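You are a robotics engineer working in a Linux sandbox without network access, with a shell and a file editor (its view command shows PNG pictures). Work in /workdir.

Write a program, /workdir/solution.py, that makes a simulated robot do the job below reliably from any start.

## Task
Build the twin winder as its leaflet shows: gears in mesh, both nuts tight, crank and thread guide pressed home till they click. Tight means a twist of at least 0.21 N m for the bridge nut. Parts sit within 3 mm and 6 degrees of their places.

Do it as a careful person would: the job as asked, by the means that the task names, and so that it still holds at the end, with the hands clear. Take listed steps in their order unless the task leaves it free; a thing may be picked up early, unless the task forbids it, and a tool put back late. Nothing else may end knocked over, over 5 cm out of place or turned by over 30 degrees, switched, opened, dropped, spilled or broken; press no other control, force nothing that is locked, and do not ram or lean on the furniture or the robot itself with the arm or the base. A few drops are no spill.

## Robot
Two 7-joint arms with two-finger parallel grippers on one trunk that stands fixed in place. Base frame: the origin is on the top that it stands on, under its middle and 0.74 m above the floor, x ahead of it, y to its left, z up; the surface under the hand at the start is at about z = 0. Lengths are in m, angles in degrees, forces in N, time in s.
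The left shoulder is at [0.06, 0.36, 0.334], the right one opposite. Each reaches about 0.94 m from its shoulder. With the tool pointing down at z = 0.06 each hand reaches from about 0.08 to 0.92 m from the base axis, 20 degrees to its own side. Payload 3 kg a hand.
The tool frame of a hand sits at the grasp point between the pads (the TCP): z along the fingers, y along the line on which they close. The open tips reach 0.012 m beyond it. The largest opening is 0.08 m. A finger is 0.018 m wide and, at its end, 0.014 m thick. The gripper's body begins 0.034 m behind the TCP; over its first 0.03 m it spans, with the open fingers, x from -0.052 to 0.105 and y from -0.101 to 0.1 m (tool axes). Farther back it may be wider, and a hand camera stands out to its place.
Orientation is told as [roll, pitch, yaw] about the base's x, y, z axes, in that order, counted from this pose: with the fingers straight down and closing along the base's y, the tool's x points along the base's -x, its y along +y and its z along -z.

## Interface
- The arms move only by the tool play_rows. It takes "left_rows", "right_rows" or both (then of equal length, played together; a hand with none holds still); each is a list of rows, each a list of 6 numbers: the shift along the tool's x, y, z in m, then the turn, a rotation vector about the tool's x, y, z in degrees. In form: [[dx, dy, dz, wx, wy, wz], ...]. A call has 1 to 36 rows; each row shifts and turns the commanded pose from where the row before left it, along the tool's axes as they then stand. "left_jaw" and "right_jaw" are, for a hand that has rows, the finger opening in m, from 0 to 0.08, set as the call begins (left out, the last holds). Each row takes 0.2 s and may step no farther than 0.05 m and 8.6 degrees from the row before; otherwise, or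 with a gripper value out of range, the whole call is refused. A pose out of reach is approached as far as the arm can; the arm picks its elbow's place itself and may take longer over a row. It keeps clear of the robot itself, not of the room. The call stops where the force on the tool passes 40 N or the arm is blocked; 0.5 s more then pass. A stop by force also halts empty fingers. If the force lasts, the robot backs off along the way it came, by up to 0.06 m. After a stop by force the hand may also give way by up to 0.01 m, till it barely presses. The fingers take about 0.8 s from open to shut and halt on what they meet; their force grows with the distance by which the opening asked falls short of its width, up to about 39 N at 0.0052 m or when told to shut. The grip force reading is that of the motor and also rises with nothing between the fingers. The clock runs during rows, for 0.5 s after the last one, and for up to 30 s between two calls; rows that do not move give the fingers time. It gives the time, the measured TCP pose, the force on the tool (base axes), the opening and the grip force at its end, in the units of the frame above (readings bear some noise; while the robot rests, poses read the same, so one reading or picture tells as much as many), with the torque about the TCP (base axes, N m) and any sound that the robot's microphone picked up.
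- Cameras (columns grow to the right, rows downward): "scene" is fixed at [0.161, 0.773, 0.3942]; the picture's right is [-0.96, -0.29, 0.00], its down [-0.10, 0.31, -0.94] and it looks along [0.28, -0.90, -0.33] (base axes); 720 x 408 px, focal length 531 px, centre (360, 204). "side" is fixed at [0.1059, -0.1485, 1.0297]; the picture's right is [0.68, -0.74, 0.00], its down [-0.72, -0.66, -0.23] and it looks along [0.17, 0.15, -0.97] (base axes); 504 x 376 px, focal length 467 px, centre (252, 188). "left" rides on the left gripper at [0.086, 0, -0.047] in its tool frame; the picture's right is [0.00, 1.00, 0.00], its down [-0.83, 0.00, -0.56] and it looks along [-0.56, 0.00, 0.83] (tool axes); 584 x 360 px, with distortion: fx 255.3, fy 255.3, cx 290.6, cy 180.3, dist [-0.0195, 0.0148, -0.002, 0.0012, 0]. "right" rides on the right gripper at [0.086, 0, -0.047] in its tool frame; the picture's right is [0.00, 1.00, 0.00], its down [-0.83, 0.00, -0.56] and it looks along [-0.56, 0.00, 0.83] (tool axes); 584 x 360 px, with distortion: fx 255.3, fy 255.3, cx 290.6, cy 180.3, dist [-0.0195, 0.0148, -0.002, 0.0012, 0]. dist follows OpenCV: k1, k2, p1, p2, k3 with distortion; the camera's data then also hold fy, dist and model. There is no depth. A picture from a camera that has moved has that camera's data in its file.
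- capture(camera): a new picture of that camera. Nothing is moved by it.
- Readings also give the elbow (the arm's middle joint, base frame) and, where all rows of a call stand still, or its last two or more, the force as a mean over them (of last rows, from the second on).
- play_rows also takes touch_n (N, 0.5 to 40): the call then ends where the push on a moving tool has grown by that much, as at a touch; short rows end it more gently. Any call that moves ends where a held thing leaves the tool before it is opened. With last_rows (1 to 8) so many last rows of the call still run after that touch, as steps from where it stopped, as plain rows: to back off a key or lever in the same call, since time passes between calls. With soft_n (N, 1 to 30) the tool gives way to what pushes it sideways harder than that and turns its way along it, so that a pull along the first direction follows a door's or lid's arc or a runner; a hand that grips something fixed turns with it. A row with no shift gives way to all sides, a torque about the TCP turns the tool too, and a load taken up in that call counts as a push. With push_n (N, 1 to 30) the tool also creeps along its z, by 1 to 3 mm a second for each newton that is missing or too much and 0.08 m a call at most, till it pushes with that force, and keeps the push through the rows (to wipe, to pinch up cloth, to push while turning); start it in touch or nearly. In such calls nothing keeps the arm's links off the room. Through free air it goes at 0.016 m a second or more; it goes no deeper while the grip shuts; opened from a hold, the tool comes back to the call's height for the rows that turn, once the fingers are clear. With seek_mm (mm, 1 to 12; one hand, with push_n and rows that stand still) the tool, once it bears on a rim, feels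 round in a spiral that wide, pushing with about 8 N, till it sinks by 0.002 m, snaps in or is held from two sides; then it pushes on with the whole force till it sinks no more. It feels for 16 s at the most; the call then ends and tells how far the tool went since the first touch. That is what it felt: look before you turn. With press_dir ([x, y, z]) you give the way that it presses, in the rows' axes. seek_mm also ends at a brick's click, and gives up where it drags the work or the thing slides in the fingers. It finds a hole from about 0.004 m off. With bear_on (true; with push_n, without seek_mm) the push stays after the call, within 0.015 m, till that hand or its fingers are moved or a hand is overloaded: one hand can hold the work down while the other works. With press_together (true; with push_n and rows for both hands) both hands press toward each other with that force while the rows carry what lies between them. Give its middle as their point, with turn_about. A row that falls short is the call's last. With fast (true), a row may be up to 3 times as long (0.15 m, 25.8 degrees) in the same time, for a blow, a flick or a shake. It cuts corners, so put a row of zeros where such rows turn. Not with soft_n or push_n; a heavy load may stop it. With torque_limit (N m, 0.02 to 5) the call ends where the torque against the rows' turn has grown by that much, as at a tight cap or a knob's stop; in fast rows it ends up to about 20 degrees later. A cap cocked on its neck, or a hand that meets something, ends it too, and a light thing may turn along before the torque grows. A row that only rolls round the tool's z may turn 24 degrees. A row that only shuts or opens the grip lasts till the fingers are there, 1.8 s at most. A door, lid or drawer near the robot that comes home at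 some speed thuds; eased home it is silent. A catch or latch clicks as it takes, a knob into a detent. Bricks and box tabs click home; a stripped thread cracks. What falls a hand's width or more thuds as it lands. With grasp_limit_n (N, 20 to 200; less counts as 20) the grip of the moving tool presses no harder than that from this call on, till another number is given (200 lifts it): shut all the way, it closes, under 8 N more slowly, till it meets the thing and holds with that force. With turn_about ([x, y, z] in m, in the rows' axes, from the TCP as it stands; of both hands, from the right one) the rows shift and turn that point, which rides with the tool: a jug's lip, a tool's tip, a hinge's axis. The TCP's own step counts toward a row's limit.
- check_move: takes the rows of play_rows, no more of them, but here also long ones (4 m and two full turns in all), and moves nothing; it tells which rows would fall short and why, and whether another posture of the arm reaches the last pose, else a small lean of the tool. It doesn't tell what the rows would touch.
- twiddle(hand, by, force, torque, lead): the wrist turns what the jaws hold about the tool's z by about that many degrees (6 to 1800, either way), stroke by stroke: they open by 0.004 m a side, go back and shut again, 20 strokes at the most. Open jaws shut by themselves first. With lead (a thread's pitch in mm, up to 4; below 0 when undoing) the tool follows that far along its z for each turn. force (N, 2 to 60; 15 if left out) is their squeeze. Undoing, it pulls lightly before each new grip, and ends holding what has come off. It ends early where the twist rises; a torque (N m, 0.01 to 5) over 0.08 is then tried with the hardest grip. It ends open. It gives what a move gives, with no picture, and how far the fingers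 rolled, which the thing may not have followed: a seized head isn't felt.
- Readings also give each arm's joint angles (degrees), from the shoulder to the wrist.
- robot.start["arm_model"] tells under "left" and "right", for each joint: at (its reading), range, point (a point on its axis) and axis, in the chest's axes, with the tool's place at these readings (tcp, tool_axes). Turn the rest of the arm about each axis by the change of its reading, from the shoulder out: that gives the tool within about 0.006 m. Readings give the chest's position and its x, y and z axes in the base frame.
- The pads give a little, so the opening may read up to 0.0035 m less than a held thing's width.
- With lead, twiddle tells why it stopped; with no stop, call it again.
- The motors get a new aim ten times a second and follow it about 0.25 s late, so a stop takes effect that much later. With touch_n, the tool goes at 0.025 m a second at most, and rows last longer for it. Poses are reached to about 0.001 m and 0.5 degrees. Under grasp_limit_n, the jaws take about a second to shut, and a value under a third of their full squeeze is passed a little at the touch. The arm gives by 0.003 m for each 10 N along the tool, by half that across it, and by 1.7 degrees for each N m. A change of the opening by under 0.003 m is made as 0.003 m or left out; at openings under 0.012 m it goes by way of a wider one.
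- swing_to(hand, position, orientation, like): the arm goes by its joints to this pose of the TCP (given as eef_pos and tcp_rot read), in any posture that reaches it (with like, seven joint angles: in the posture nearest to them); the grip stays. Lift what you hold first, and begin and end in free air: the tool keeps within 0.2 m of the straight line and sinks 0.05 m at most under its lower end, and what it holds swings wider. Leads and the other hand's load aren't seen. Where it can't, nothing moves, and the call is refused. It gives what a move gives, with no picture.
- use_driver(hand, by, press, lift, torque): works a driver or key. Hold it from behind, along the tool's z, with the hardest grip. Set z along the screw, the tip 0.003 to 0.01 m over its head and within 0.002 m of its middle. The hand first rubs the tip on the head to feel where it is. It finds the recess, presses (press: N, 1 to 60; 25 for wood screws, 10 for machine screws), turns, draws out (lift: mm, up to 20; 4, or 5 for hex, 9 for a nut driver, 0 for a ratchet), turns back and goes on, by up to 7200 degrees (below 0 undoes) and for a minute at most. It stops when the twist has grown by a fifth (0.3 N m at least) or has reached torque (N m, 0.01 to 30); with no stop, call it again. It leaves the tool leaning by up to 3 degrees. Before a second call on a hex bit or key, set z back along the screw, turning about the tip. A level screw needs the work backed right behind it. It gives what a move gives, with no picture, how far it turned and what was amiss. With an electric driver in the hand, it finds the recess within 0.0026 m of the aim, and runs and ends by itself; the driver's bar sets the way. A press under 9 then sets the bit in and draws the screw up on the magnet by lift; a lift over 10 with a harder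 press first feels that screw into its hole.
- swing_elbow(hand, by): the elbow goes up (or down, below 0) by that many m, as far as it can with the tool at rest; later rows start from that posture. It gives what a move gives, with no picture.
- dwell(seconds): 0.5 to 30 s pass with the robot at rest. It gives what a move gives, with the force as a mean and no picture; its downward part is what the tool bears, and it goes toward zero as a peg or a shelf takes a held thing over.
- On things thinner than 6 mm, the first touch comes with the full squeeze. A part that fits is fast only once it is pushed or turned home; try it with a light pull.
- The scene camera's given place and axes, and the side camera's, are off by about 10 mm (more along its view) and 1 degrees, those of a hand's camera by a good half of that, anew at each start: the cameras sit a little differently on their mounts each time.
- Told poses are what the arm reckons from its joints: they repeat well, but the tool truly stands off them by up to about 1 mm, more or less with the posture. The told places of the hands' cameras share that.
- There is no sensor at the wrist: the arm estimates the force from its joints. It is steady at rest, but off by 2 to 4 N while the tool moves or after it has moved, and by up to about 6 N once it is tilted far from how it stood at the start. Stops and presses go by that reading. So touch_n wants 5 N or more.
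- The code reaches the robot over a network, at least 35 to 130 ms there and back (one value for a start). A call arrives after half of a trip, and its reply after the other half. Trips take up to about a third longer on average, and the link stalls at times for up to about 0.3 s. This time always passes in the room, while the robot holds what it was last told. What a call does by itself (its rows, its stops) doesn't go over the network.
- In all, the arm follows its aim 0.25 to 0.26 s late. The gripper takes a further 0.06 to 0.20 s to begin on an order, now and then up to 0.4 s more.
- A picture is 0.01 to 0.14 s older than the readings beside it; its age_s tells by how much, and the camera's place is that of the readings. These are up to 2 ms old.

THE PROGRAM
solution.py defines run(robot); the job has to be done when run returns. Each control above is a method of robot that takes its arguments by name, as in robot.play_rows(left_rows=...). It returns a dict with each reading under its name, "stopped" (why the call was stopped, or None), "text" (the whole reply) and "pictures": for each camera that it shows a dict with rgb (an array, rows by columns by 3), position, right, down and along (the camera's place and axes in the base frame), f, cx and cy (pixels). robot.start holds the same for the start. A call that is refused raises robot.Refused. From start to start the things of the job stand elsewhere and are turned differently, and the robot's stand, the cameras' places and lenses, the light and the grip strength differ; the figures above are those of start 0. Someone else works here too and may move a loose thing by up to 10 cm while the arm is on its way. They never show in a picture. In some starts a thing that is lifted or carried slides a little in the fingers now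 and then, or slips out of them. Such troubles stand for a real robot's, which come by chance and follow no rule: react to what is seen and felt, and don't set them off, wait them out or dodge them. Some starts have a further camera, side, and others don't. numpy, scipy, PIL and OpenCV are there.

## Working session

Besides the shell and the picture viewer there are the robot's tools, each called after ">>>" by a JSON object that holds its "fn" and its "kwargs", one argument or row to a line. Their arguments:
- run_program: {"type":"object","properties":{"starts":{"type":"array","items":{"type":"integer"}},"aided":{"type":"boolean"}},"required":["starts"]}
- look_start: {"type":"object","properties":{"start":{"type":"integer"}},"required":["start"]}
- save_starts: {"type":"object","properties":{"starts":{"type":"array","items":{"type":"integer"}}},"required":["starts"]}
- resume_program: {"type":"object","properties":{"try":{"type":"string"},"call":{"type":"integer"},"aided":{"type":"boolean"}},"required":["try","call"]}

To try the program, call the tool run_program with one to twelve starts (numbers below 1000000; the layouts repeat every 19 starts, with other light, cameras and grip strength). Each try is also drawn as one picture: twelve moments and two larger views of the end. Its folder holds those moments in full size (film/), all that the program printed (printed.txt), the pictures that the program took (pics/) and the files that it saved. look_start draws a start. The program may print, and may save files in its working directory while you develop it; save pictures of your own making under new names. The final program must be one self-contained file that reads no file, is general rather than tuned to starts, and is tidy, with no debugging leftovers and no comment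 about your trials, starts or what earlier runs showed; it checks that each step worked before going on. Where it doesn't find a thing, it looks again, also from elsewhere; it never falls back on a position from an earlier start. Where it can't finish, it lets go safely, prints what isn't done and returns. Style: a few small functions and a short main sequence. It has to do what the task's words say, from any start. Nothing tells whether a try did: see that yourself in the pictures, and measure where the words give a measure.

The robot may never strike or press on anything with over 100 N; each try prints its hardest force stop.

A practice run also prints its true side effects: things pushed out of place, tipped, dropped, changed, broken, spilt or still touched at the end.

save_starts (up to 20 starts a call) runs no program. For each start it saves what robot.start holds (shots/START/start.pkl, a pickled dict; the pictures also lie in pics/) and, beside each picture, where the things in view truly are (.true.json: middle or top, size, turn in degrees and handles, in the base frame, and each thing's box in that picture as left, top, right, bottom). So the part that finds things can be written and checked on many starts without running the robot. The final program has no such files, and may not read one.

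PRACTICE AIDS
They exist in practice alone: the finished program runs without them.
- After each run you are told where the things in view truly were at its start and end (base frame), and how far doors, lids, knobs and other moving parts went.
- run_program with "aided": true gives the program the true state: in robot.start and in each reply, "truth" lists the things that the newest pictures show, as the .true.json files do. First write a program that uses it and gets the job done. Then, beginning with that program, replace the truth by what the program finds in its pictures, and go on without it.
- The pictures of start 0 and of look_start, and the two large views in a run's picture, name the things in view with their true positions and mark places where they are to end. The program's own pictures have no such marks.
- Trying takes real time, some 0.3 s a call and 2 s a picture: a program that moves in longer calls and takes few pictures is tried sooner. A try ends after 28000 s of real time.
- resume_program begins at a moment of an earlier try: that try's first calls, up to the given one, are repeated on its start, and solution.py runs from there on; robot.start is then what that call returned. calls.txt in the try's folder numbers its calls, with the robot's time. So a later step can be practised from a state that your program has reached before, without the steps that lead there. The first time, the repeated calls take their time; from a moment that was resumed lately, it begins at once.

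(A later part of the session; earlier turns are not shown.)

```bash
cd /workdir && cat src/b_shape.py src/d_see.py
```

```text
# ---------------------------------------------------------------- shapes

# Each paint's log lightness, redness and yellowness against the mat, and how much these vary.
PAINTS = {"black": (-1.0, 0, -0.09, 0.27, 0.06, 0.08), "brass": (-0.5, 0.17, 0.6, 0.4, 0.08, 0.2),
          "grey": (-0.15, -0.01, -0.11, 0.33, 0.045, 0.05), "green": (-0.8, -0.42, 0.01, 0.35, 0.14, 0.09),
          "orange": (-0.5, 0.47, 0.5, 0.4, 0.11, 0.19), "red": (-0.85, 0.68, 0.23, 0.35, 0.19, 0.08),
          "wood": (-0.2, 0.12, 0.24, 0.25, 0.06, 0.06), "mat": (-0.03, 0.005, 0.01, 0.2, 0.035, 0.045),
          "shade": (-0.6, 0.05, 0.05, 0.35, 0.05, 0.06), "table": (-0.68, 0.2, 0.11, 0.25, 0.07, 0.08),
          "grain": (-0.65, 0.3, 0.26, 0.2, 0.06, 0.07), "blue": (-0.4, -0.3, -0.45, 0.3, 0.1, 0.12),
          "cloth": (-0.4, -0.1, 0.12, 0.35, 0.05, 0.08)}
PART_PAINTS = 7


@dataclass
class Solid:
    """An upright box, or the cylinder inside it, with the outlines that its top and foot show."""
    low: tuple
    high: tuple
    radius: float
    paint: str
    outlines: list
    holes: tuple = ()
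    smooth: bool = False


def ring(x, y, radius, count=24):
    angles = np.arange(count) * 2 * np.pi / count
    return np.c_[x + radius * np.cos(angles), y + radius * np.sin(angles)]


def rod(radius, foot, top, paint="grey", x=0, y=0, bore=0):
    return Solid((x - radius, y - radius, foot), (x + radius, y + radius, top), radius, paint,
                 [ring(x, y, radius, 12 if radius < 5 else 24)], ((x, y, bore),) if bore else (), True)


def box(half_x, half_y, foot, top, paint="grey", x=0, y=0, holes=()):
    corners = np.array([[-1, -1], [1, -1], [1, 1], [-1, 1]]) * [half_x, half_y] + [x, y]
    return Solid((*corners[0], foot), (*corners[2], top), 1e4, paint, [corners], holes)


def wheel(teeth, foot, top, paint):
    """A spur wheel of module 2 with a tooth on its x axis."""
    tooth = np.array([teeth - 2.6 - 1.9j, teeth + 1.4 - 0.5j, teeth + 1.4 + 0.5j, teeth - 2.6 + 1.9j])
    outline = np.outer(np.exp(2j * np.pi * np.arange(teeth) / teeth), tooth).ravel()
    return Solid((-teeth, -teeth, foot), (teeth, teeth, top), teeth - 0.5, paint,
                 [np.c_[outline.real, outline.imag]])


def edge_samples(outline, spacing):
    """Points along a closed outline, with their outward normals."""
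    samples = []
    for start, end in zip(outline, np.roll(outline, -1, axis=0)):
        count = max(1, round(norm(end - start) / spacing))
        along = unit(end - start)
        samples += [(*(start + (end - start) * (i + 0.5) / count), along[1], -along[0]) for i in range(count)]
    return samples


class Shape:
    """A union of solids, the most striking one first.

    It looks the same after a turn by `period` about its axis (0: after any), and upside down if `reversible`.
    """

    def __init__(self, *solids, spacing=3.0, period=0, reversible=False, toothless=None):
        self.period, self.reversible, self.toothless = period, reversible, toothless or self
        self.low = np.array([s.low for s in solids], float)
        self.high = np.array([s.high for s in solids], float)
        self.radius = np.array([s.radius for s in solids], float)
        self.paints = np.array([list(PAINTS).index(s.paint) for s in solids])
        self.centre = (self.low + self.high) / 2
        self.middle = (self.low.min(0) + self.high.max(0)) / 2
        self.half = self.high.max(0) - self.middle
        self.size = norm(self.half)
        rims, flanks, skin = [], [], []
        for index, solid in enumerate(solids):
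            foot, top = solid.low[2], solid.high[2]
            levels = np.linspace(foot, top, 2 * max(1, round((top - foot) / spacing * 1.5)) + 1)[1::2]
            around = edge_samples(solid.outlines[0], spacing)
            bores = [s for hole in solid.holes for s in edge_samples(ring(*hole, 16)[::-1], 9)]
            for z, up in ((foot, -1), (top, 1)):
                rims += [(x, y, z, nx, ny, 0, 0, 0, up) for x, y, nx, ny in around + bores]
                skin += [(x - 2 * nx, y - 2 * ny, z, 0, 0, up, index) for x, y, nx, ny in around[1::2]]
            skin += [(x, y, z, nx, ny, 0, index) for x, y, nx, ny in around[1::2] for z in levels[::2]]
            if solid.smooth:
                flanks += [(*self.centre[index, :2], z, side * solid.radius) for z in levels for side in (-1, 1)]
        self.rims, self.flanks, self.skin = np.array(rims), np.reshape(flanks, (-1, 4)), np.array(skin)
        self.rims = self.rims[self.distance(self.rims[:, :3]) > -1.9]
        self.points = np.float32(np.insert(np.r_[self.rims[:, :3], self.skin[:, :3], self.centre].T, 3, 1, 0))

    def distance(self, points):
        return self.distances(points).min(-1)

    def distances(self, points):
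        x, y, z = (abs(points[..., i, None] - self.centre[:, i]) for i in range(3))
        half_x, half_y, half_z = (self.high - self.centre).T
        side, cap = np.maximum(np.maximum(x - half_x, y - half_y), np.sqrt(x * x + y * y) - self.radius), z - half_z
        return np.where((side > 0) & (cap > 0), np.sqrt(side * side + cap * cap), np.maximum(side, cap))

    def hides(self, points, eye, skin=0.25):
        """Which points the eye cannot see for this shape."""
        rays = (eye - points + 1e-7)[:, None]
        ends = (self.low + skin - points[:, None]) / rays, (self.high - skin - points[:, None]) / rays
        offset, flat = points[:, None, :2] - self.centre[:, :2], rays[..., :2]
        square = (flat ** 2).sum(-1)
        nearest = -(offset * flat).sum(-1) / square
        half = np.sqrt(np.maximum(nearest ** 2 - ((offset ** 2).sum(-1) - (self.radius - skin) ** 2) / square, 0))
        enter = np.maximum(np.minimum(*ends).max(-1), np.maximum(nearest - half, 0))
        leave = np.minimum(np.maximum(*ends).min(-1), np.minimum(nearest + half, 1))
        return (leave > enter).any(1)

    def contour(self, eye):
        """The edge points that the eye sees, and their tangents."""
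        points, side, cap = np.split(self.rims, 3, axis=1)
        faces = np.any([((eye - points) * normal).sum(1) > 0 for normal in (side, cap)], 0)
        points, tangents = points[faces], np.cross(cap, side)[faces]
        towards = (eye - self.flanks[:, :3]) * [1, 1, 0]
        radius = self.flanks[:, 3:]
        lean = np.clip(radius / (norm(towards, axis=1, keepdims=True) + 1e-6), -1, 1)
        out = unit(towards) * lean + np.cross([0, 0, 1], unit(towards)) * np.sqrt(1 - lean ** 2)
        points = np.r_[points, self.flanks[:, :3] + out * radius]
        tangents = np.r_[tangents, np.tile([0, 0, 1], (len(out), 1))]
        seen = ~self.hides(points, eye)
        return points[seen], tangents[seen]

    def surface(self, eye, up):
        """The surface points that face both the eye and the light from above, and their paints."""
        normals = self.skin[:, 3:6]
        skin = self.skin[((unit(eye - self.skin[:, :3]) * normals).sum(1) > 0.3) & (normals @ up > 0.3)]
        skin = skin[~self.hides(skin[:, :3], eye)]
        return skin[:, :3], self.paints[skin[:, 6].astype(int)]

# ---------------------------------------------------------------- seeing


class View:
    """An undistorted picture with the camera's pose. `screens` are the shapes that may hide things in it."""

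    def __init__(self, picture, arm):
        self.lens = np.array([[picture["f"], 0, picture["cx"]],
                              [0, picture.get("fy", picture["f"]), picture["cy"]], [0, 0, 1]])
        self.size = picture["rgb"].shape[1::-1]
        maps = cv2.initUndistortRectifyMap(self.lens, np.array(picture.get("dist", np.zeros(5)), float), None,
                                           self.lens, self.size, cv2.CV_32FC1)
        self.rgb = cv2.remap(np.ascontiguousarray(picture["rgb"]), *maps, cv2.INTER_CUBIC,
                             borderMode=cv2.BORDER_REPLICATE)
        self.log = np.log(cv2.GaussianBlur(self.rgb.astype(np.float32), (0, 0), 0.6) + 40)
        self.told = shift(*np.multiply(picture["position"], 1000))
        axes = np.transpose([picture["right"], picture["down"], picture["along"]])
        self.told[:3, :3] = Rotation.from_matrix(axes).as_matrix()
        self.screens = []
        self.correct(arm)

    def correct(self, arm):
        self.pose, self.palette = arm.told_error @ self.told @ arm.mount_error, arm.palette

    def pixels(self, in_camera):
        return (in_camera @ self.lens.T)[..., :2] / np.maximum(in_camera[..., 2:], 1e-3)

    def project(self, points):
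        return self.pixels(apply(inv(self.pose), points))

    def on_level(self, pixels, level):
        rays = np.c_[pixels, np.ones(len(pixels))] @ inv(self.lens).T @ self.pose[:3, :3].T
        return self.pose[:3, 3] + rays * (level - self.pose[2, 3]) / np.minimum(rays[:, 2:], -0.01)

    def paints(self):
        return self.palette[tuple(cv2.split(cv2.GaussianBlur(self.rgb, (0, 0), 0.6) // 4))]

    def blurred(self, image=None):
        """This view with its picture, or another in its place, blurred enough to smooth a gear's teeth."""
        view = copy.copy(self)
        view.log = cv2.GaussianBlur(self.log if image is None else image, (0, 0), 1.6)
        return view

    def shows(self, points, screens=()):
        pixels = self.project(points)
        shown = ((pixels > 4) & (pixels < np.subtract(self.size, 5))).all(-1)
        for shape, pose in [*self.screens, *screens]:
            local = apply(inv(pose), np.r_[points[shown], [self.pose[:3, 3]]])
            shown[shown] = ~shape.hides(local[:-1], local[-1])
        return shown


def sample(image, pixels):
    """Image values at an array of places that has two leading axes."""
    return cv2.remap(image, pixels.astype(np.float32), None, cv2.INTER_LINEAR, borderMode=cv2.BORDER_REPLICATE)


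def palette_for(mat_colour):
    """A table of the likeliest paint for every colour, for a camera that shows the mat in this log colour."""
    colours = np.log(np.indices((64, 64, 64)).transpose(1, 2, 3, 0) * 4 + 41.5) - mat_colour
    colours = colours @ [[1 / 3, 1, 0.5], [1 / 3, -1, 0.5], [1 / 3, 0, -1]]
    return np.argmax([(8 + (((colours - paint[:3]) / paint[3:]) ** 2).sum(-1)) ** -6 / np.prod(paint[3:])
                      for paint in PAINTS.values()], 0).astype(np.uint8)


def outline_in(view, shape, pose, screens=()):
    """The shape's visible edge points (in its own frame), their pixels and their normals in the picture."""
    relative = inv(view.pose) @ pose
    points, tangents = shape.contour(inv(relative)[:3, 3])
    shown = view.shows(apply(pose, points), screens)
    points, tangents = points[shown], tangents[shown]
    pixels = view.pixels(apply(relative, points))
    along = unit(view.pixels(apply(relative, points + 0.1 * tangents)) - pixels)
    return points, pixels, along[:, ::-1] * [1, -1]


def nearest_edges(view, pixels, normals, reach):
    """How far along each normal the best edge lies, and how clear it is."""
    steps = np.arange(-reach - 1, reach + 1.1, 0.5)
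    profile = sample(view.log, pixels[:, None] + steps[:, None] * normals[:, None])
    slope = norm(profile[:, 2:] - profile[:, :-2], axis=-1)
    before, peak, after = slope[:, :-2], slope[:, 1:-1], slope[:, 2:]
    clear = (peak >= before) * (peak > after) * peak ** 2 / (peak ** 2 + 0.05 ** 2)
    best = np.arange(len(pixels)), (clear * np.exp(-(steps[2:-2] / reach) ** 2)).argmax(1)
    between = 0.25 * (after - before)[best] / np.maximum((2 * peak - before - after)[best], 1e-6)
    return steps[2:-2][best[1]] + np.clip(between, -0.25, 0.25), clear[best]


def fit(shape, views, model, spread, reaches, screens=(), start=0.0):
    """Finds the numbers for which model(numbers, view), the shape's pose, lies on the pictures' edges.

    `spread` tells how far from zero each number is expected, `reaches` how far to look for edges in each round.
    """
    spread = np.array(spread, float)
    numbers = np.zeros(len(spread)) + start
    for reach in reaches:
        slopes, misses, weights = [np.zeros((0, len(spread)))], [[]], [[]]
        for view in views:
            points, pixels, normals = outline_in(view, shape, model(numbers, view), screens)
            if len(points):
                varied = np.array([model(numbers + 0.01 * step, view) for step in np.eye(len(spread))])
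                slopes.append(((view.project(apply(varied, points)) - pixels) * normals).sum(-1).T / 0.01)
                miss, clear = nearest_edges(view, pixels, normals, reach)
                misses.append(miss)
                weights.append(clear)
        slopes, misses, weights = map(np.concatenate, (slopes, misses, weights))
        step = np.zeros(len(spread))
        for tolerance in (reach, reach / 2, reach / 4, reach / 4):
            weighed = slopes.T * weights / (1 + ((misses - slopes @ step) / tolerance) ** 2) ** 2 / reach ** 2
            step = np.linalg.solve(weighed @ slopes + np.diag(spread ** -2), weighed @ misses - numbers / spread ** 2)
        numbers = numbers + step
    return numbers


def likeness(shape, pose, views, screens=()):
    """From 0 to 1: how well the pictures' edges and paints bear out that the shape is there."""
    edges, paints = [np.zeros(5)], [[0]]
    for view in views:
        _, pixels, normals = outline_in(view, shape, pose, screens)
        if len(pixels):
            miss, clear = nearest_edges(view, pixels, normals, 2.5)
            edges.append(clear * np.exp(-(miss / 1.5) ** 2))
        points, paint = shape.surface((inv(pose) @ view.pose)[:3, 3], pose[2, :3])
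        shown = view.shows(apply(pose, points), screens)
        columns, rows = view.project(apply(pose, points[shown])).round().astype(int).T
        paints.append(view.paints[rows, columns] == paint[shown])
    return np.concatenate(edges).mean() * min(1, 0.5 + 1.2 * np.concatenate(paints).mean())


def closest_views(views, point, count):
    views = [view for view in views if view.shows(point[None])[0]]
    return sorted(views, key=lambda view: norm(view.pose[:3, 3] - point))[:count]


class PaintCloud:
    """For each small cell over the table: the share of the views that show each paint there."""
    CELL, CORNER, CELLS = 2.5, np.array([-60, -640, -2.5]), (280, 480, 36)

    def __init__(self, views, ground):
        self.ground = ground(np.mgrid[:self.CELLS[0], :self.CELLS[1], :1].T[0] * self.CELL + self.CORNER)
        votes = np.zeros((*self.CELLS[::-1], PART_PAINTS + 1), np.uint8)
        for view in views:
            grid = np.mgrid[3:view.size[0]:6, 3:view.size[1]:6].T
            open_table = view.shows(view.on_level(grid.reshape(-1, 2), 0)).reshape(grid.shape[:2])
            usable = cv2.resize(cv2.erode(open_table.astype(np.uint8), None), view.size)
            marks = np.dstack([view.paints == paint for paint in range(PART_PAINTS)] + [usable]) * usable[..., None]
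            for level, layer in enumerate(votes):
                to_picture = view.lens @ (inv(view.pose) @ shift(*self.CORNER) @ shift(z=level * self.CELL))[:3]
                layer += cv2.warpPerspective(marks, to_picture[:, [0, 1, 3]] * [self.CELL, self.CELL, 1],
                                             self.CELLS[:2], flags=cv2.WARP_INVERSE_MAP | cv2.INTER_NEAREST)
        for layer in votes:
            layer[:] = layer * np.float32(255) / (layer[..., -1:] + np.float32(1))
        self.shares = votes

    def cells(self, points):
        cells = np.clip((points - self.CORNER) / self.CELL + 0.5, 0, np.subtract(self.CELLS, 1)).astype(int)
        return cells[..., 2], cells[..., 1], cells[..., 0]

    def lumps(self, paint, radius):
        """The places where the paint is thick over about that radius, the thickest first."""
        shares = ndimage.uniform_filter(self.shares[..., paint], (2, 3, 3))
        thick = cv2.GaussianBlur((shares.max(0) / 255) ** 3, (0, 0), 0.6 * radius / self.CELL)
        rows, columns = np.nonzero((thick == ndimage.maximum_filter(thick, 11)) & (thick > 0.06))
        cells = np.c_[columns, rows, np.average(np.indices((self.CELLS[2], len(rows)))[0], 0,
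                                                (shares[:, rows, columns] + 1.0) ** 8)]
        return cells[np.argsort(-thick[rows, columns])] * self.CELL + self.CORNER

    def rise(self, points):
        """How far each set of points has to go up to rest on the ground."""
        return (self.ground[self.cells(points)[1:]] - points[..., 2]).max(-1)

    def best_pose(self, shape, place, turns):
        """The resting pose near the place in which the shape's upper faces best match the paints, and how well."""
        skin = shape.skin[np.linspace(0, len(shape.skin) - 1, 80).astype(int)]
        turns = turns @ shift(*-shape.centre[0])
        points = apply(turns, skin[:, :3] - skin[:, 3:6])[:, None]
        rims = apply(turns, shape.rims[::3, :3])[:, None]
        weights = np.clip(turns[:, None, 2, :3] @ skin[:, 3:6].T + 0.3, 0, 1)
        places = np.tile(place, (len(turns), 1))
        for stride in (4.5, 1.5) if shape.radius[0] < 20 else (22, 6, 1.5):
            places = places[:, None] + stride * flat_grid(2)
            places[..., 2] += self.rise(places[:, :, None] + rims)
            shares = self.shares[(*self.cells(places[:, :, None] + points), shape.paints[skin[:, 6].astype(int)])]
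            scores = (shares * weights).sum(-1) / weights.sum(-1) / 255
            places = places[np.arange(len(turns)), scores.argmax(1)]
        best = scores.max(1).argmax()
        return scores.max(), shift(*places[best]) @ turns[best]


def flat_grid(count):
    return np.mgrid[-count:count + 1, -count:count + 1, :1].reshape(3, -1).T.astype(float)


def best_shift(shape, pose, views, offsets, screens=()):
    """The pose, shifted by that offset which puts most of its outline on edges."""
    scores = np.zeros(len(offsets))
    for view in views:
        points, _, normals = outline_in(view, shape, pose, screens)
        if len(points):
            pixels = view.project(apply(pose, points) + offsets[:, None])
            across, along = (((sample(view.log, pixels + step) - sample(view.log, pixels - step)) ** 2).sum(-1)
                             for step in (normals, normals[:, ::-1] * [1, -1]))
            scores += (across / (across + 4 * along + 0.1 ** 2)).sum(1)
    return shift(*offsets[np.argmax(scores - 1e-3 * norm(offsets, axis=1))]) @ pose
```

```bash
cd /workdir && cat src/i_survey.py src/j_plan.py
```

```text
# ---------------------------------------------------------------- finding the plate and the parts


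def blue_patch(view):
    """The mask of the largest blue area."""
    red, _, blue = cv2.split(view.log)
    blueness = blue - red - np.median(blue - red)
    mask = ndimage.binary_opening(blueness > 0.6 * np.percentile(blueness, 99), iterations=2)
    labels, _ = ndimage.label(mask)
    return ndimage.binary_fill_holes(labels == np.bincount(labels[mask], minlength=2)[1:].argmax() + 1)


def rough_plate(view):
    """Where the blue patch puts the plate, or None if it has not the plate's size."""
    points = view.on_level(np.argwhere(blue_patch(view).T), PLATE_TOP)
    centre, sides, angle = cv2.minAreaRect(points[:, :2].astype(np.float32))
    if np.allclose(sorted(sides), (120, 240), atol=40):
        return shift(*centre) @ turn(z=wrapped(angle + 90 * (sides[0] > sides[1]), 180))
    return None


def find_plate(bench):
    for (x, y), arm in itertools.product(((330, 0), (330, 200), (500, 0), (500, 200)), bench.arms):
        bench.park(arm.other)
        bench.plate = rough_plate(bench.look(arm, (x, y * arm.outward, 0), 450, -60 * arm.outward))
        if bench.plate is not None:
            return
    raise Setback("the base plate is not to be seen")


def mat_colour(views, plate):
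    points = np.array([(x, y, MAT_TOP) for x in range(-135, 150, 20) for y in range(-340, 350, 20)])
    points = apply(plate, points[HOLDERS.distance(points) > 15])
    return np.median(np.vstack([sample(view.log, view.project(points)[None])[0][view.shows(points)] for view in views]), 0)


def calibrate(bench, arm):
    """Learns from views of the plate how the arm's camera sits on its mount and how it shows colours."""
    def plate_as_seen(x, view):
        return view.told @ inv(view.told @ nudge(x[:6])) @ level @ nudge(x[6:])

    looks = ((-170, 250, 34), (-140, 230, 10), (-110, 330, 58), (-80, 240, 34), (-50, 230, 8), (-10, 320, 55),
             (25, 230, 12), (70, 250, 34))
    views = [bench.look(arm, bench.plate[:3, 3], distance, bearing * arm.outward, slant) for bearing, distance, slant in looks]
    level = shift(*bench.plate[:2, 3]) @ turn(z=yaw_of(bench.plate))
    patches = [view.blurred(np.dstack(3 * [blue_patch(view)]).astype(np.float32)) for view in views if view.pose[2, 2] > -0.92]
    spread = [5, 5, 15, 0.7, 0.7, 0.7, 20, 20, 1.5, 0.05, 0.05, 3]
    found = fit(PLATE, patches, plate_as_seen, spread, [40, 30, 20, 12, 8])
    found = fit(PLATE, views, plate_as_seen, spread, [10, 8, 6, 5, 4, 3, 3, 2, 2, 2], start=found)
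    seen = level @ nudge(found[6:])
    if arm.other.palette is None:
        bench.plate = shift(*seen[:2, 3]) @ turn(z=yaw_of(seen))
    arm.mount_error, arm.told_error = nudge(found[:6]), shift(*(bench.plate - seen)[:3, 3])
    arm.palette = palette_for(mat_colour(views, bench.plate))
    arm.read(arm.reply)
    for view in views:
        view.correct(arm)
    return views


def tour(bench, arm):
    """Views of the table from all round, as far as this arm gives them."""
    views = []
    for x, y, bearing in ((-130, -100, -150), (-170, -250, -130), (60, -250, -70), (100, 0, -30), (110, 250, 10),
                          (20, 330, 90), (-60, 400, 170), (-150, 200, -170), (-60, 170, -100)):
        point = (bench.plate[0, 3] + x, bench.plate[1, 3] / 2 + y * arm.outward - 30, 0)
        with contextlib.suppress(Setback):
            views.append(bench.look(arm, point, 310, bearing * arm.outward))
    return views


def middle_of(shape, pose):
    return apply(pose, shape.middle[None])[0]


def refit(shape, pose, views, reaches, screens):
    pivot = shift(*middle_of(shape, pose))
    spread = [4, 4, 0.3, 0.1, 0.1, 10] if tilt_of(pose) % 179 < 1.1 else [4, 4, 3, 15, 15, 15]
    found = fit(shape, views, lambda x, _: pivot @ nudge(x) @ inv(pivot) @ pose, spread, reaches, screens)
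    return pivot @ nudge(found) @ inv(pivot) @ pose


def settle(shape, pose, views, screens):
    """A resting part's pose, refined on the pictures' edges, after its likeness."""
    if shape.toothless is not shape:
        phases = [pose @ turn(z=shape.period * i / 4) for i in range(-1, 3)]
        pose = max(phases, key=lambda phase: likeness(shape, phase, views[:3], screens))
    pose = refit(shape, pose, views, [3, 2.5, 2, 1.5], screens)
    return likeness(shape, pose, views, screens), pose


def shake_down(shape, pose, views, screens, tries):
    """The best pose that the part settles to from this one and from some near it."""
    random, blurred = np.random.default_rng(0), [view.blurred() for view in views]
    best = settle(shape, pose, views, screens)
    for shake in random.normal(0, [2, 2, 1, 12, 12, 20], (tries, 6)) * (np.arange(tries) > 0)[:, None]:
        pivot = shift(*apply(best[1], shape.centre)[0])
        pose = refit(shape.toothless, pivot @ nudge(shake) @ inv(pivot) @ best[1], blurred, [10, 8, 6, 4], screens)
        best = max(best, settle(shape, pose, views, screens), key=first)
        if best[0] > 0.7:
            break
    return best


def turns_at(shape, tilt):
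    """Sets of ways in which the shape may lie at this tilt, each set going once round the vertical."""
    yaws = range(0, 360 if tilt % 180 or shape.period > 90 else 1, 15 if shape.size < 100 else 4)
    rolls = range(0, 360 if tilt % 180 and shape.period > 90 else 1, 90)
    return [np.array([turn(z=yaw) @ turn(y=tilt) @ turn(z=roll) for yaw in yaws]) for roll in rolls]


def sightings(bench, shape, cloud, views, tilts):
    """For each lump of its paint that nothing known explains: how well the shape fits there, and its pose."""
    for place in cloud.lumps(shape.paints[0], min(shape.radius[0], 25)):
        close, known = closest_views(views, place, 6), bench.around(place, 70)
        if len(close) < 2 or place[2] > 60 or bench.around(place, 2):
            continue
        guesses = [cloud.best_pose(shape, place, turns) for tilt in tilts for turns in turns_at(shape, tilt)]
        found = []
        for _, pose in sorted((guess for guess in guesses if guess[0] > 0.22), key=first)[-3:]:
            offsets = 1.5 * flat_grid(6)
            offsets[:, 2] = cloud.rise(apply(pose, shape.rims[:, :3]) + offsets[:, None])
            found.append(shake_down(shape, best_shift(shape.toothless, pose, close, offsets, known), close, known, 1))
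        if found:
            score, pose = max(found, key=first)
            yield shake_down(shape, pose, close, known, 10) if 0.33 < score < 0.7 and any(tilts) else (score, pose)


def recognise(bench, views):
    """Finds the parts whose poses are not known: those that stand upright first, as most do."""
    cloud, found = PaintCloud(views, bench.ground), []
    for tilts, least in (([0], 0.6), ([25, 45, 70, 90, 105, 120, 145, 180], 0.48)):
        for shape in dict.fromkeys(part.shape for part in bench.parts if part.pose is None):
            found += [(*sighting, shape) for sighting in sightings(bench, shape, cloud, views, tilts)]
        for score, pose, shape in sorted(found, key=first, reverse=True):
            missing = [part for part in bench.parts if part.pose is None and part.shape is shape]
            if missing and score > least and clearance([(shape, pose[None])], bench.things()[3:])[0] > -3:
                missing[0].pose = pose; missing[0].score = score
    return found


def survey(bench):
    find_plate(bench)
    views = []
    for arm in bench.arms:
        bench.park(arm.other)
        views += calibrate(bench, arm) + tour(bench, arm)
    bar = next(part for part in bench.parts if part.kind == "bar")
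    sleepers = bench.plate @ shift(125, 0, 19)
    score, pose = settle(bar.shape, sleepers, closest_views(views, sleepers[:3, 3], 6), [])
    bar.pose = pose if score > 0.6 else None
    recognise(bench, views)
    return views


def look_round(bench, point):
    """Views of the point from all sides, by the arm that is at work or else by the other."""
    views = []
    for arm in sorted(bench.arms, key=Arm.parked):
        if len(views) < 4:
            bench.travel(arm.other, arm.other.rest(shift(*point)))
            for bearing in range(-160, 180, 60):
                with contextlib.suppress(Setback):
                    views.append(bench.look(arm, point, 250, bearing * arm.outward, 28))
    return views

# ---------------------------------------------------------------- choosing how to hold a part and where to take it

HOVER, STANDOFF, RISES = 175, 38, (0, 2.7, 5, 6.5)
# Frames whose y axes are the ways in which the fingers may close on a part.
ROUND = [turn(z=spin) for spin in range(0, 360, 15)]
ENDS = [turn(x=90), turn(x=-90)]
ALONG_X = [turn(z=90), turn(z=-90)]
# Where a part can be held: the pads' middle, the width there and the ways to close. The first is best to seat it.
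HOLDS = {"bush": [(0, 0, 18, 16, ROUND), (0, 0, 0, 16, ROUND), (0, 0, 9, 18, ENDS)],
         "big gear": [(0, 0, 49, 8, ROUND), (0, 0, 62, 8, ROUND), (0, 0, 20, 61, ROUND), (0, 0, 3, 8, ROUND)],
         "spindle gear": [(0, 0, 36, 15, ROUND), (0, 0, 48, 8, ROUND), (0, 0, 15, 26, ROUND), (0, 0, 3, 8, ROUND)],
         "idler gear": [(0, 0, 36, 15, ROUND), (0, 0, 49, 8, ROUND), (0, 0, 19, 38, ROUND), (0, 0, 3, 8, ROUND)],
         "spacer": [(0, 0, 27, 18, ROUND), (0, 0, 5, 18, ROUND), (0, 0, 16, 32, ENDS)],
         "bar": [(0, -20, 7, 32, [turn(y=roll) @ way for roll in (0, -13, -16) for way in ALONG_X])],
         "nut": [(0, 0, 13, 29.4, ROUND), (0, 0, 5, 29.4, ROUND), (0, 0, 7, 14, ENDS)],
         "guide": [(0, 0, 47, 18, ROUND), (0, 0, 53, 18, ROUND), (0, 0, 21, 10, ROUND), (0, 0, 1, 10, ROUND),
                   (0, 0, 26.5, 53, ENDS)],
         "crank": [(0, 0, 10.5, 20, ROUND), (13.7, 0, 11, 47.3, ALONG_X), (30, 0, 21, 14.6, ROUND),
                   (31, 0, 13.5, 27, ENDS), (0, 0, 5.5, 11, ENDS)],
         **{f"{colour} reel": [(0, 0, 38, 31, ROUND), (0, 0, 10, 31, ROUND), (0, 0, 24, 48, ENDS)] for colour in COLOURS},
         **{f"{colour} bobbin": [(0, 0, 11, 25, ROUND), (0, 0, 2, 25, ROUND), (0, 0, 6.5, 13, ENDS)] for colour in COLOURS}}


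@dataclass(eq=False)
class Grasp:
    """The tool's pose in the part's frame, the width held, the opening to come in with and the hold's rank."""
    tool: np.ndarray
    width: float
    opening: float = 0.0
    cost: float = 0.0
    rank: int = 0

    def alike(self, part):
        """A key shared by the grasps that differ only by a turn of a round part."""
        return (self.width, *self.tool[2].round(1)) if part.shape.period < 90 else self


def hovering(tools):
    tools = tools.copy()
    tools[..., 2, 3] = np.maximum(tools[..., 2, 3], HOVER)
    return tools


def spun(pose, period=15.0):
    """The pose, turned all the way round the vertical through it."""
    pivot = shift(*pose[:3, 3])
    return np.array([pivot @ turn(z=spin) for spin in np.arange(0, 359, period)]) @ inv(pivot) @ pose


def slant_cost(tools):
    return ((180 - tilt_of(tools)) / 35) ** 2 + (3 * tools[..., 2, 1]) ** 2


def tightness(bench, tools, opening, *but):
    """How awkward it is for the hand to be at each of the poses, for lack of room."""
    room, raised = clearance(hand_at(np.r_[tools, shift(z=5) @ tools], opening),
                             bench.things(*but) + bench.furniture(), 6.0).reshape(2, -1)
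    return np.where(np.minimum(room, raised) > 0.8, (6 - raised) ** 2 / 10, np.inf)


def strain(bench, arm, tools, standoff=0):
    """How awkward it is for the arm to come down to each of the poses, and its postures above them."""
    paths = np.stack([hovering(tools @ shift(z=-standoff)), tools], 1)
    return bench.postures(arm, paths, arm.other.rest(tools[0]))


def bite(shape, grips, width):
    """The area over which the shape meets the pad that has less of it."""
    pads = [flat_grid(4)[:, [0, 2, 1]] * 2 + [0, side * (width / 2 - 2), 3] for side in (1, -1)]
    return 4 * np.min([(shape.distance(apply(grips, pad)) < 0).sum(1) for pad in pads], 0)


def grips_on(part, pose, hold, count=500):
    """The best ways to take that hold of the part from above while it has this pose, and their costs."""
    (*point, width, ways), up = hold, pose[2, :3]
    ways = turn(z=np.degrees(np.arctan2(up[1], up[0])) * (ways is ROUND)) @ ways
    turns = np.vstack([ways @ turn(y=lean) @ FLIP @ shift(z=-3) for lean in np.arange(-180, 180, 7.5)])
    turns = turns[(tilt_of(pose @ turns) > 125) & (slant_cost(pose @ turns) < 3.5)]
    grips = np.vstack([shift(*point + rise * up) @ turns for rise in RISES])
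    area = bite(part.shape, grips, width)
    costs = (np.repeat(RISES, len(turns)) / 5.5) ** 4 + (35 / (area + 1)) ** 2 + slant_cost(pose @ grips)
    costs[(area < 24) | (clearance(hand_at(grips, width + 5), [(part.shape, np.eye(4))], 1.0) < 0.5)] = np.inf
    order = np.argsort(costs)[:min(np.isfinite(costs).sum(), count)]
    return grips[order], costs[order]


def grasps_of(bench, part, count):
    """Those of the best so many grasps of each hold for which there is room round the part."""
    for rank, hold in enumerate(HOLDS[part.kind]):
        grips, costs = grips_on(part, part.pose, hold, count)
        for at in range(0, len(grips), 100):
            some, width = slice(at, at + 100), hold[3]
            poses = part.pose @ np.r_[grips[some], grips[some] @ shift(z=-STANDOFF)]
            wide, narrow = (tightness(bench, poses, width + spare, part).reshape(2, -1).max(0) + costs[some] + 7 / spare
                            for spare in (14, 7))
            yield from (Grasp(grip, width, width + (14 if a < b else 7), min(a, b), rank)
                        for grip, a, b in zip(grips[some], wide, narrow) if b < np.inf)


class Landing:
    """Setting a part down in one of some poses, which differ by level shifts and turns only."""

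    def __init__(self, bench, part, poses, costs=0.0, on_seat=False):
        self.bench, self.part, self.poses, self.costs, self.on_seat = bench, part, poses, costs, on_seat
        self.known = {}

    def rough_cost(self, grasp):
        slant = slant_cost(self.poses[0] @ grasp.tool)
        return 4 * slant + 1.5 * grasp.rank ** 2 if self.on_seat else slant + 14

    def cost(self, arm, grasp):
        key = arm, grasp.alike(self.part) if self.on_seat else grasp
            self.known[key] = self.plan(arm, grasp)[0]

    def plan(self, arm, grasp):
        """The cost of the best pose for the part so held, that pose and the arm's posture above it."""
        tools = self.poses @ grasp.tool
        costs = self.costs + tightness(self.bench, shift(z=1) @ tools, grasp.width + 7, self.part)
        free = np.flatnonzero(costs < np.inf)
        if not len(free):
            return np.inf, None, None
        strains, joints = strain(self.bench, arm, tools[free])
        best = np.argmin(costs[free] + strains)
        return costs[free[best]] + strains[best], self.poses[free[best]], joints[best]


class Handover:
    """Passing a part to the other hand, which takes it from the top for a landing."""

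    def __init__(self, landing):
        self.landing, self.part, self.known = landing, landing.part, {}
        hold = HOLDS[self.part.kind][0]
        self.grips, costs = grips_on(self.part, landing.poses[0], hold)
        self.takes = [Grasp(grip, hold[3], hold[3] + 10, cost) for grip, cost in zip(self.grips, costs)]
        self.costs = costs + [landing.rough_cost(take) for take in self.takes]

    def rough_cost(self, grasp):
        """The giving hand has to leave the top free."""
        top = inv(grasp.tool) @ self.grips[0]
        return 2 + 20 * max(0, top[2, 2] - 0.2) + 0.3 * max(0, 22 - norm(top[:3, 3]))

    def cost(self, arm, grasp):
        key = arm, grasp.alike(self.part)
            self.known[key] = min([cost for cost, _ in self.choices(arm, grasp, 2)], default=np.inf)

    def choices(self, arm, grasp, count):
        """The best grasps for the other hand, after their costs."""
        path = np.vstack([self.grips @ shift(z=-back) for back in (0, 25)])
        giver = hand_at(grasp.tool, grasp.width + 7) + hand_at(grasp.tool @ shift(z=-20), grasp.width + 7)
        room = clearance(hand_at(path, self.takes[0].opening), giver, 9.0).reshape(2, -1).min(0)
        costs = np.where(room > 3, self.costs + (9 - room) ** 2 / 20, np.inf)
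        return [(costs[i] + self.landing.cost(arm.other, self.takes[i]), self.takes[i])
                for i in np.argsort(costs)[:count] if costs[i] < np.inf]

    def plan(self, arm, grasp):
        """The cost of the best meeting, the other hand's grasp, and both arms' postures before it closes in."""
        meetings = [(cost + effort, take, *postures) for cost, take in self.choices(arm, grasp, 8)
                    for effort, *postures in [plan_meeting(self.landing.bench, arm, grasp.tool, take.tool)]]
        return min(meetings, key=first, default=(np.inf, None, None, None))


def plan_meeting(bench, arm, giving, taking):
    """How awkward it is for the hands to meet over the plate, each from its own side, and the arms' postures."""
    across = unit(taking[:3, 2] - giving[:3, 2]) * arm.outward
    between = shift(*giving[:3, 3])
    between[:3, :3] = Rotation.align_vectors([across], [[0, 1, 0]])[0].as_matrix()
    poses = np.array([shift(bench.plate[0, 3], 0, 215) @ turn(z=yaw) @ turn(y=roll) @ inv(between)
                      for yaw in (0, -25, 25) for roll in range(0, 360, 20)])
    standing = [*bench.furniture(), (TABLE, shift(z=PARTS_TOP))]
    poses = poses[clearance(hand_at(poses @ giving, 60) + hand_at(poses @ taking, 60), standing, 20.0) >= 20]
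    if not len(poses):
        return np.inf, None, None
    paths = poses[:, None] @ taking @ [shift(z=-2 * STANDOFF), np.eye(4)]
    (mine, joints), (theirs, other_joints) = (bench.postures(hand, path, hand.other.rest())
                                              for hand, path in ((arm, poses[:, None] @ giving), (arm.other, paths)))
    closest, _ = arm.other.chain.solve(paths[:, 1], other_joints, 6)
    costs = np.where(arm.chain.shared_room(joints, arm.other.chain, closest) > 3, mine + theirs, np.inf)
    return costs.min(), joints[costs.argmin()], other_joints[costs.argmin()]


def seat_landings(bench, part, seat):
    """The part on its seat, in all the ways that look the same."""
    ends = [np.eye(4)] + part.shape.reversible * [shift(*part.shape.middle) @ FLIP @ shift(*-part.shape.middle)]
    return [Landing(bench, part, spun(seat, part.shape.period or 15) @ end, on_seat=True) for end in ends]


def mat_landings(bench, part, pose):
    """The part, resting as in this pose, on the roomiest spot of the mat on either side of the plate."""
    resting = shift(*-middle_of(part.shape, pose)[:2], MAT_TOP - apply(pose, part.shape.rims[:, :3])[:, 2].min()) @ pose
    for side in (1, -1):
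        spots = apply(bench.plate, np.array([(x, side * y, 22) for x in range(-110, 100, 15) for y in range(0, 320, 15)]))
        room = np.min([shape.distance(apply(inv(at), spots)) for shape, at in bench.things(part)[1:]], 0)
        spot = spots[np.argmax(np.minimum(room, 70) - abs(spots[:, 1]) / 50 - abs(spots[:, 0] - 330) / 8)]
        poses = spun(shift(*spot[:2])) @ resting
        yield Landing(bench, part, poses, 8.0 * (norm((poses - pose)[:, :3, 2:] * [100, 1], axis=(1, 2)) < 70))


def repetition(part, arm, grasp):
    """The cost of taking hold much as in a try that came to nothing."""
    ways = [inv(tool) @ part.pose @ grasp.tool for hand, tool in part.tried if hand is arm]
    return sum(max(0, 4 - norm(rotvec(way)) / 15) for way in ways if norm(way[:3, 3]) < 20)


def best_pick(bench, part, goals, count):
    """The cost, arm, grasp and first posture of the best way to bring the part to one of the goals, and that goal."""
    options = sorted(((grasp.cost + goal.rough_cost(grasp), grasp, goal)
                      for grasp in grasps_of(bench, part, count) for goal in goals), key=first)
    best, efforts = (45,), {}
    while options and options[0][0] + 1 < best[0]:
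        batch, options = options[:40], options[40:]
        if new := [grasp for _, grasp, _ in batch if grasp not in efforts]:
            tools = part.pose @ np.array([grasp.tool for grasp in new])
            efforts.update(zip(new, zip(*(zip(*strain(bench, arm, tools, STANDOFF)) for arm in bench.arms))))
        plans = [(cost + effort + 0.5 * arm.parked() + repetition(part, arm, grasp), arm, grasp, joints, goal)
                 for cost, grasp, goal in batch for arm, (effort, joints) in zip(bench.arms, efforts[grasp])]
        for cost, arm, grasp, joints, goal in sorted(plans, key=first):
            if cost + 0.3 < best[0] and len(goal.known) < count / 10:
                best = min(best, (cost + goal.cost(arm, grasp), arm, grasp, joints, goal), key=first)
    return best


def plan_pick(bench, part, seat):
    """The next move: of the part to its seat or to a handier place, or else of a neighbour out of its way."""
    landings = seat_landings(bench, part, seat)
    goals = [*landings, *map(Handover, landings), *mat_landings(bench, part, part.pose)]
    cost, *plan = best_pick(bench, part, goals, 400)
    if cost > 8:
        cost, *plan = best_pick(bench, part, goals, 1500)
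    for neighbour in [other for other in bench.parts if other is not part and not other.fitted
                      and other.pose is not None and norm((other.pose - part.pose)[:3, 3]) < 100]:
        if not plan:
            part, (cost, *plan) = neighbour, best_pick(bench, neighbour, [*mat_landings(bench, neighbour, neighbour.pose)], 400)
    if not plan:
        raise Setback(f"the {part.kind} is out of reach")
    best=(cost,*plan); log("plan", part.kind, part.pose[:3,3].round(), int(tilt_of(part.pose)), 'air' if isinstance(best[4], Handover) else 'seat' if best[4].on_seat else 'mat', 0, round(best[0], 1), best[1].side, 'slant', int(180-tilt_of(part.pose@best[2].tool)), int(180-tilt_of(getattr(best[4],'landing',best[4]).poses[0]@best[2].tool)), 'at', best[2].tool[:3,3].round(), int(best[2].opening), best[3].astype(int))
    return part, *plan
```

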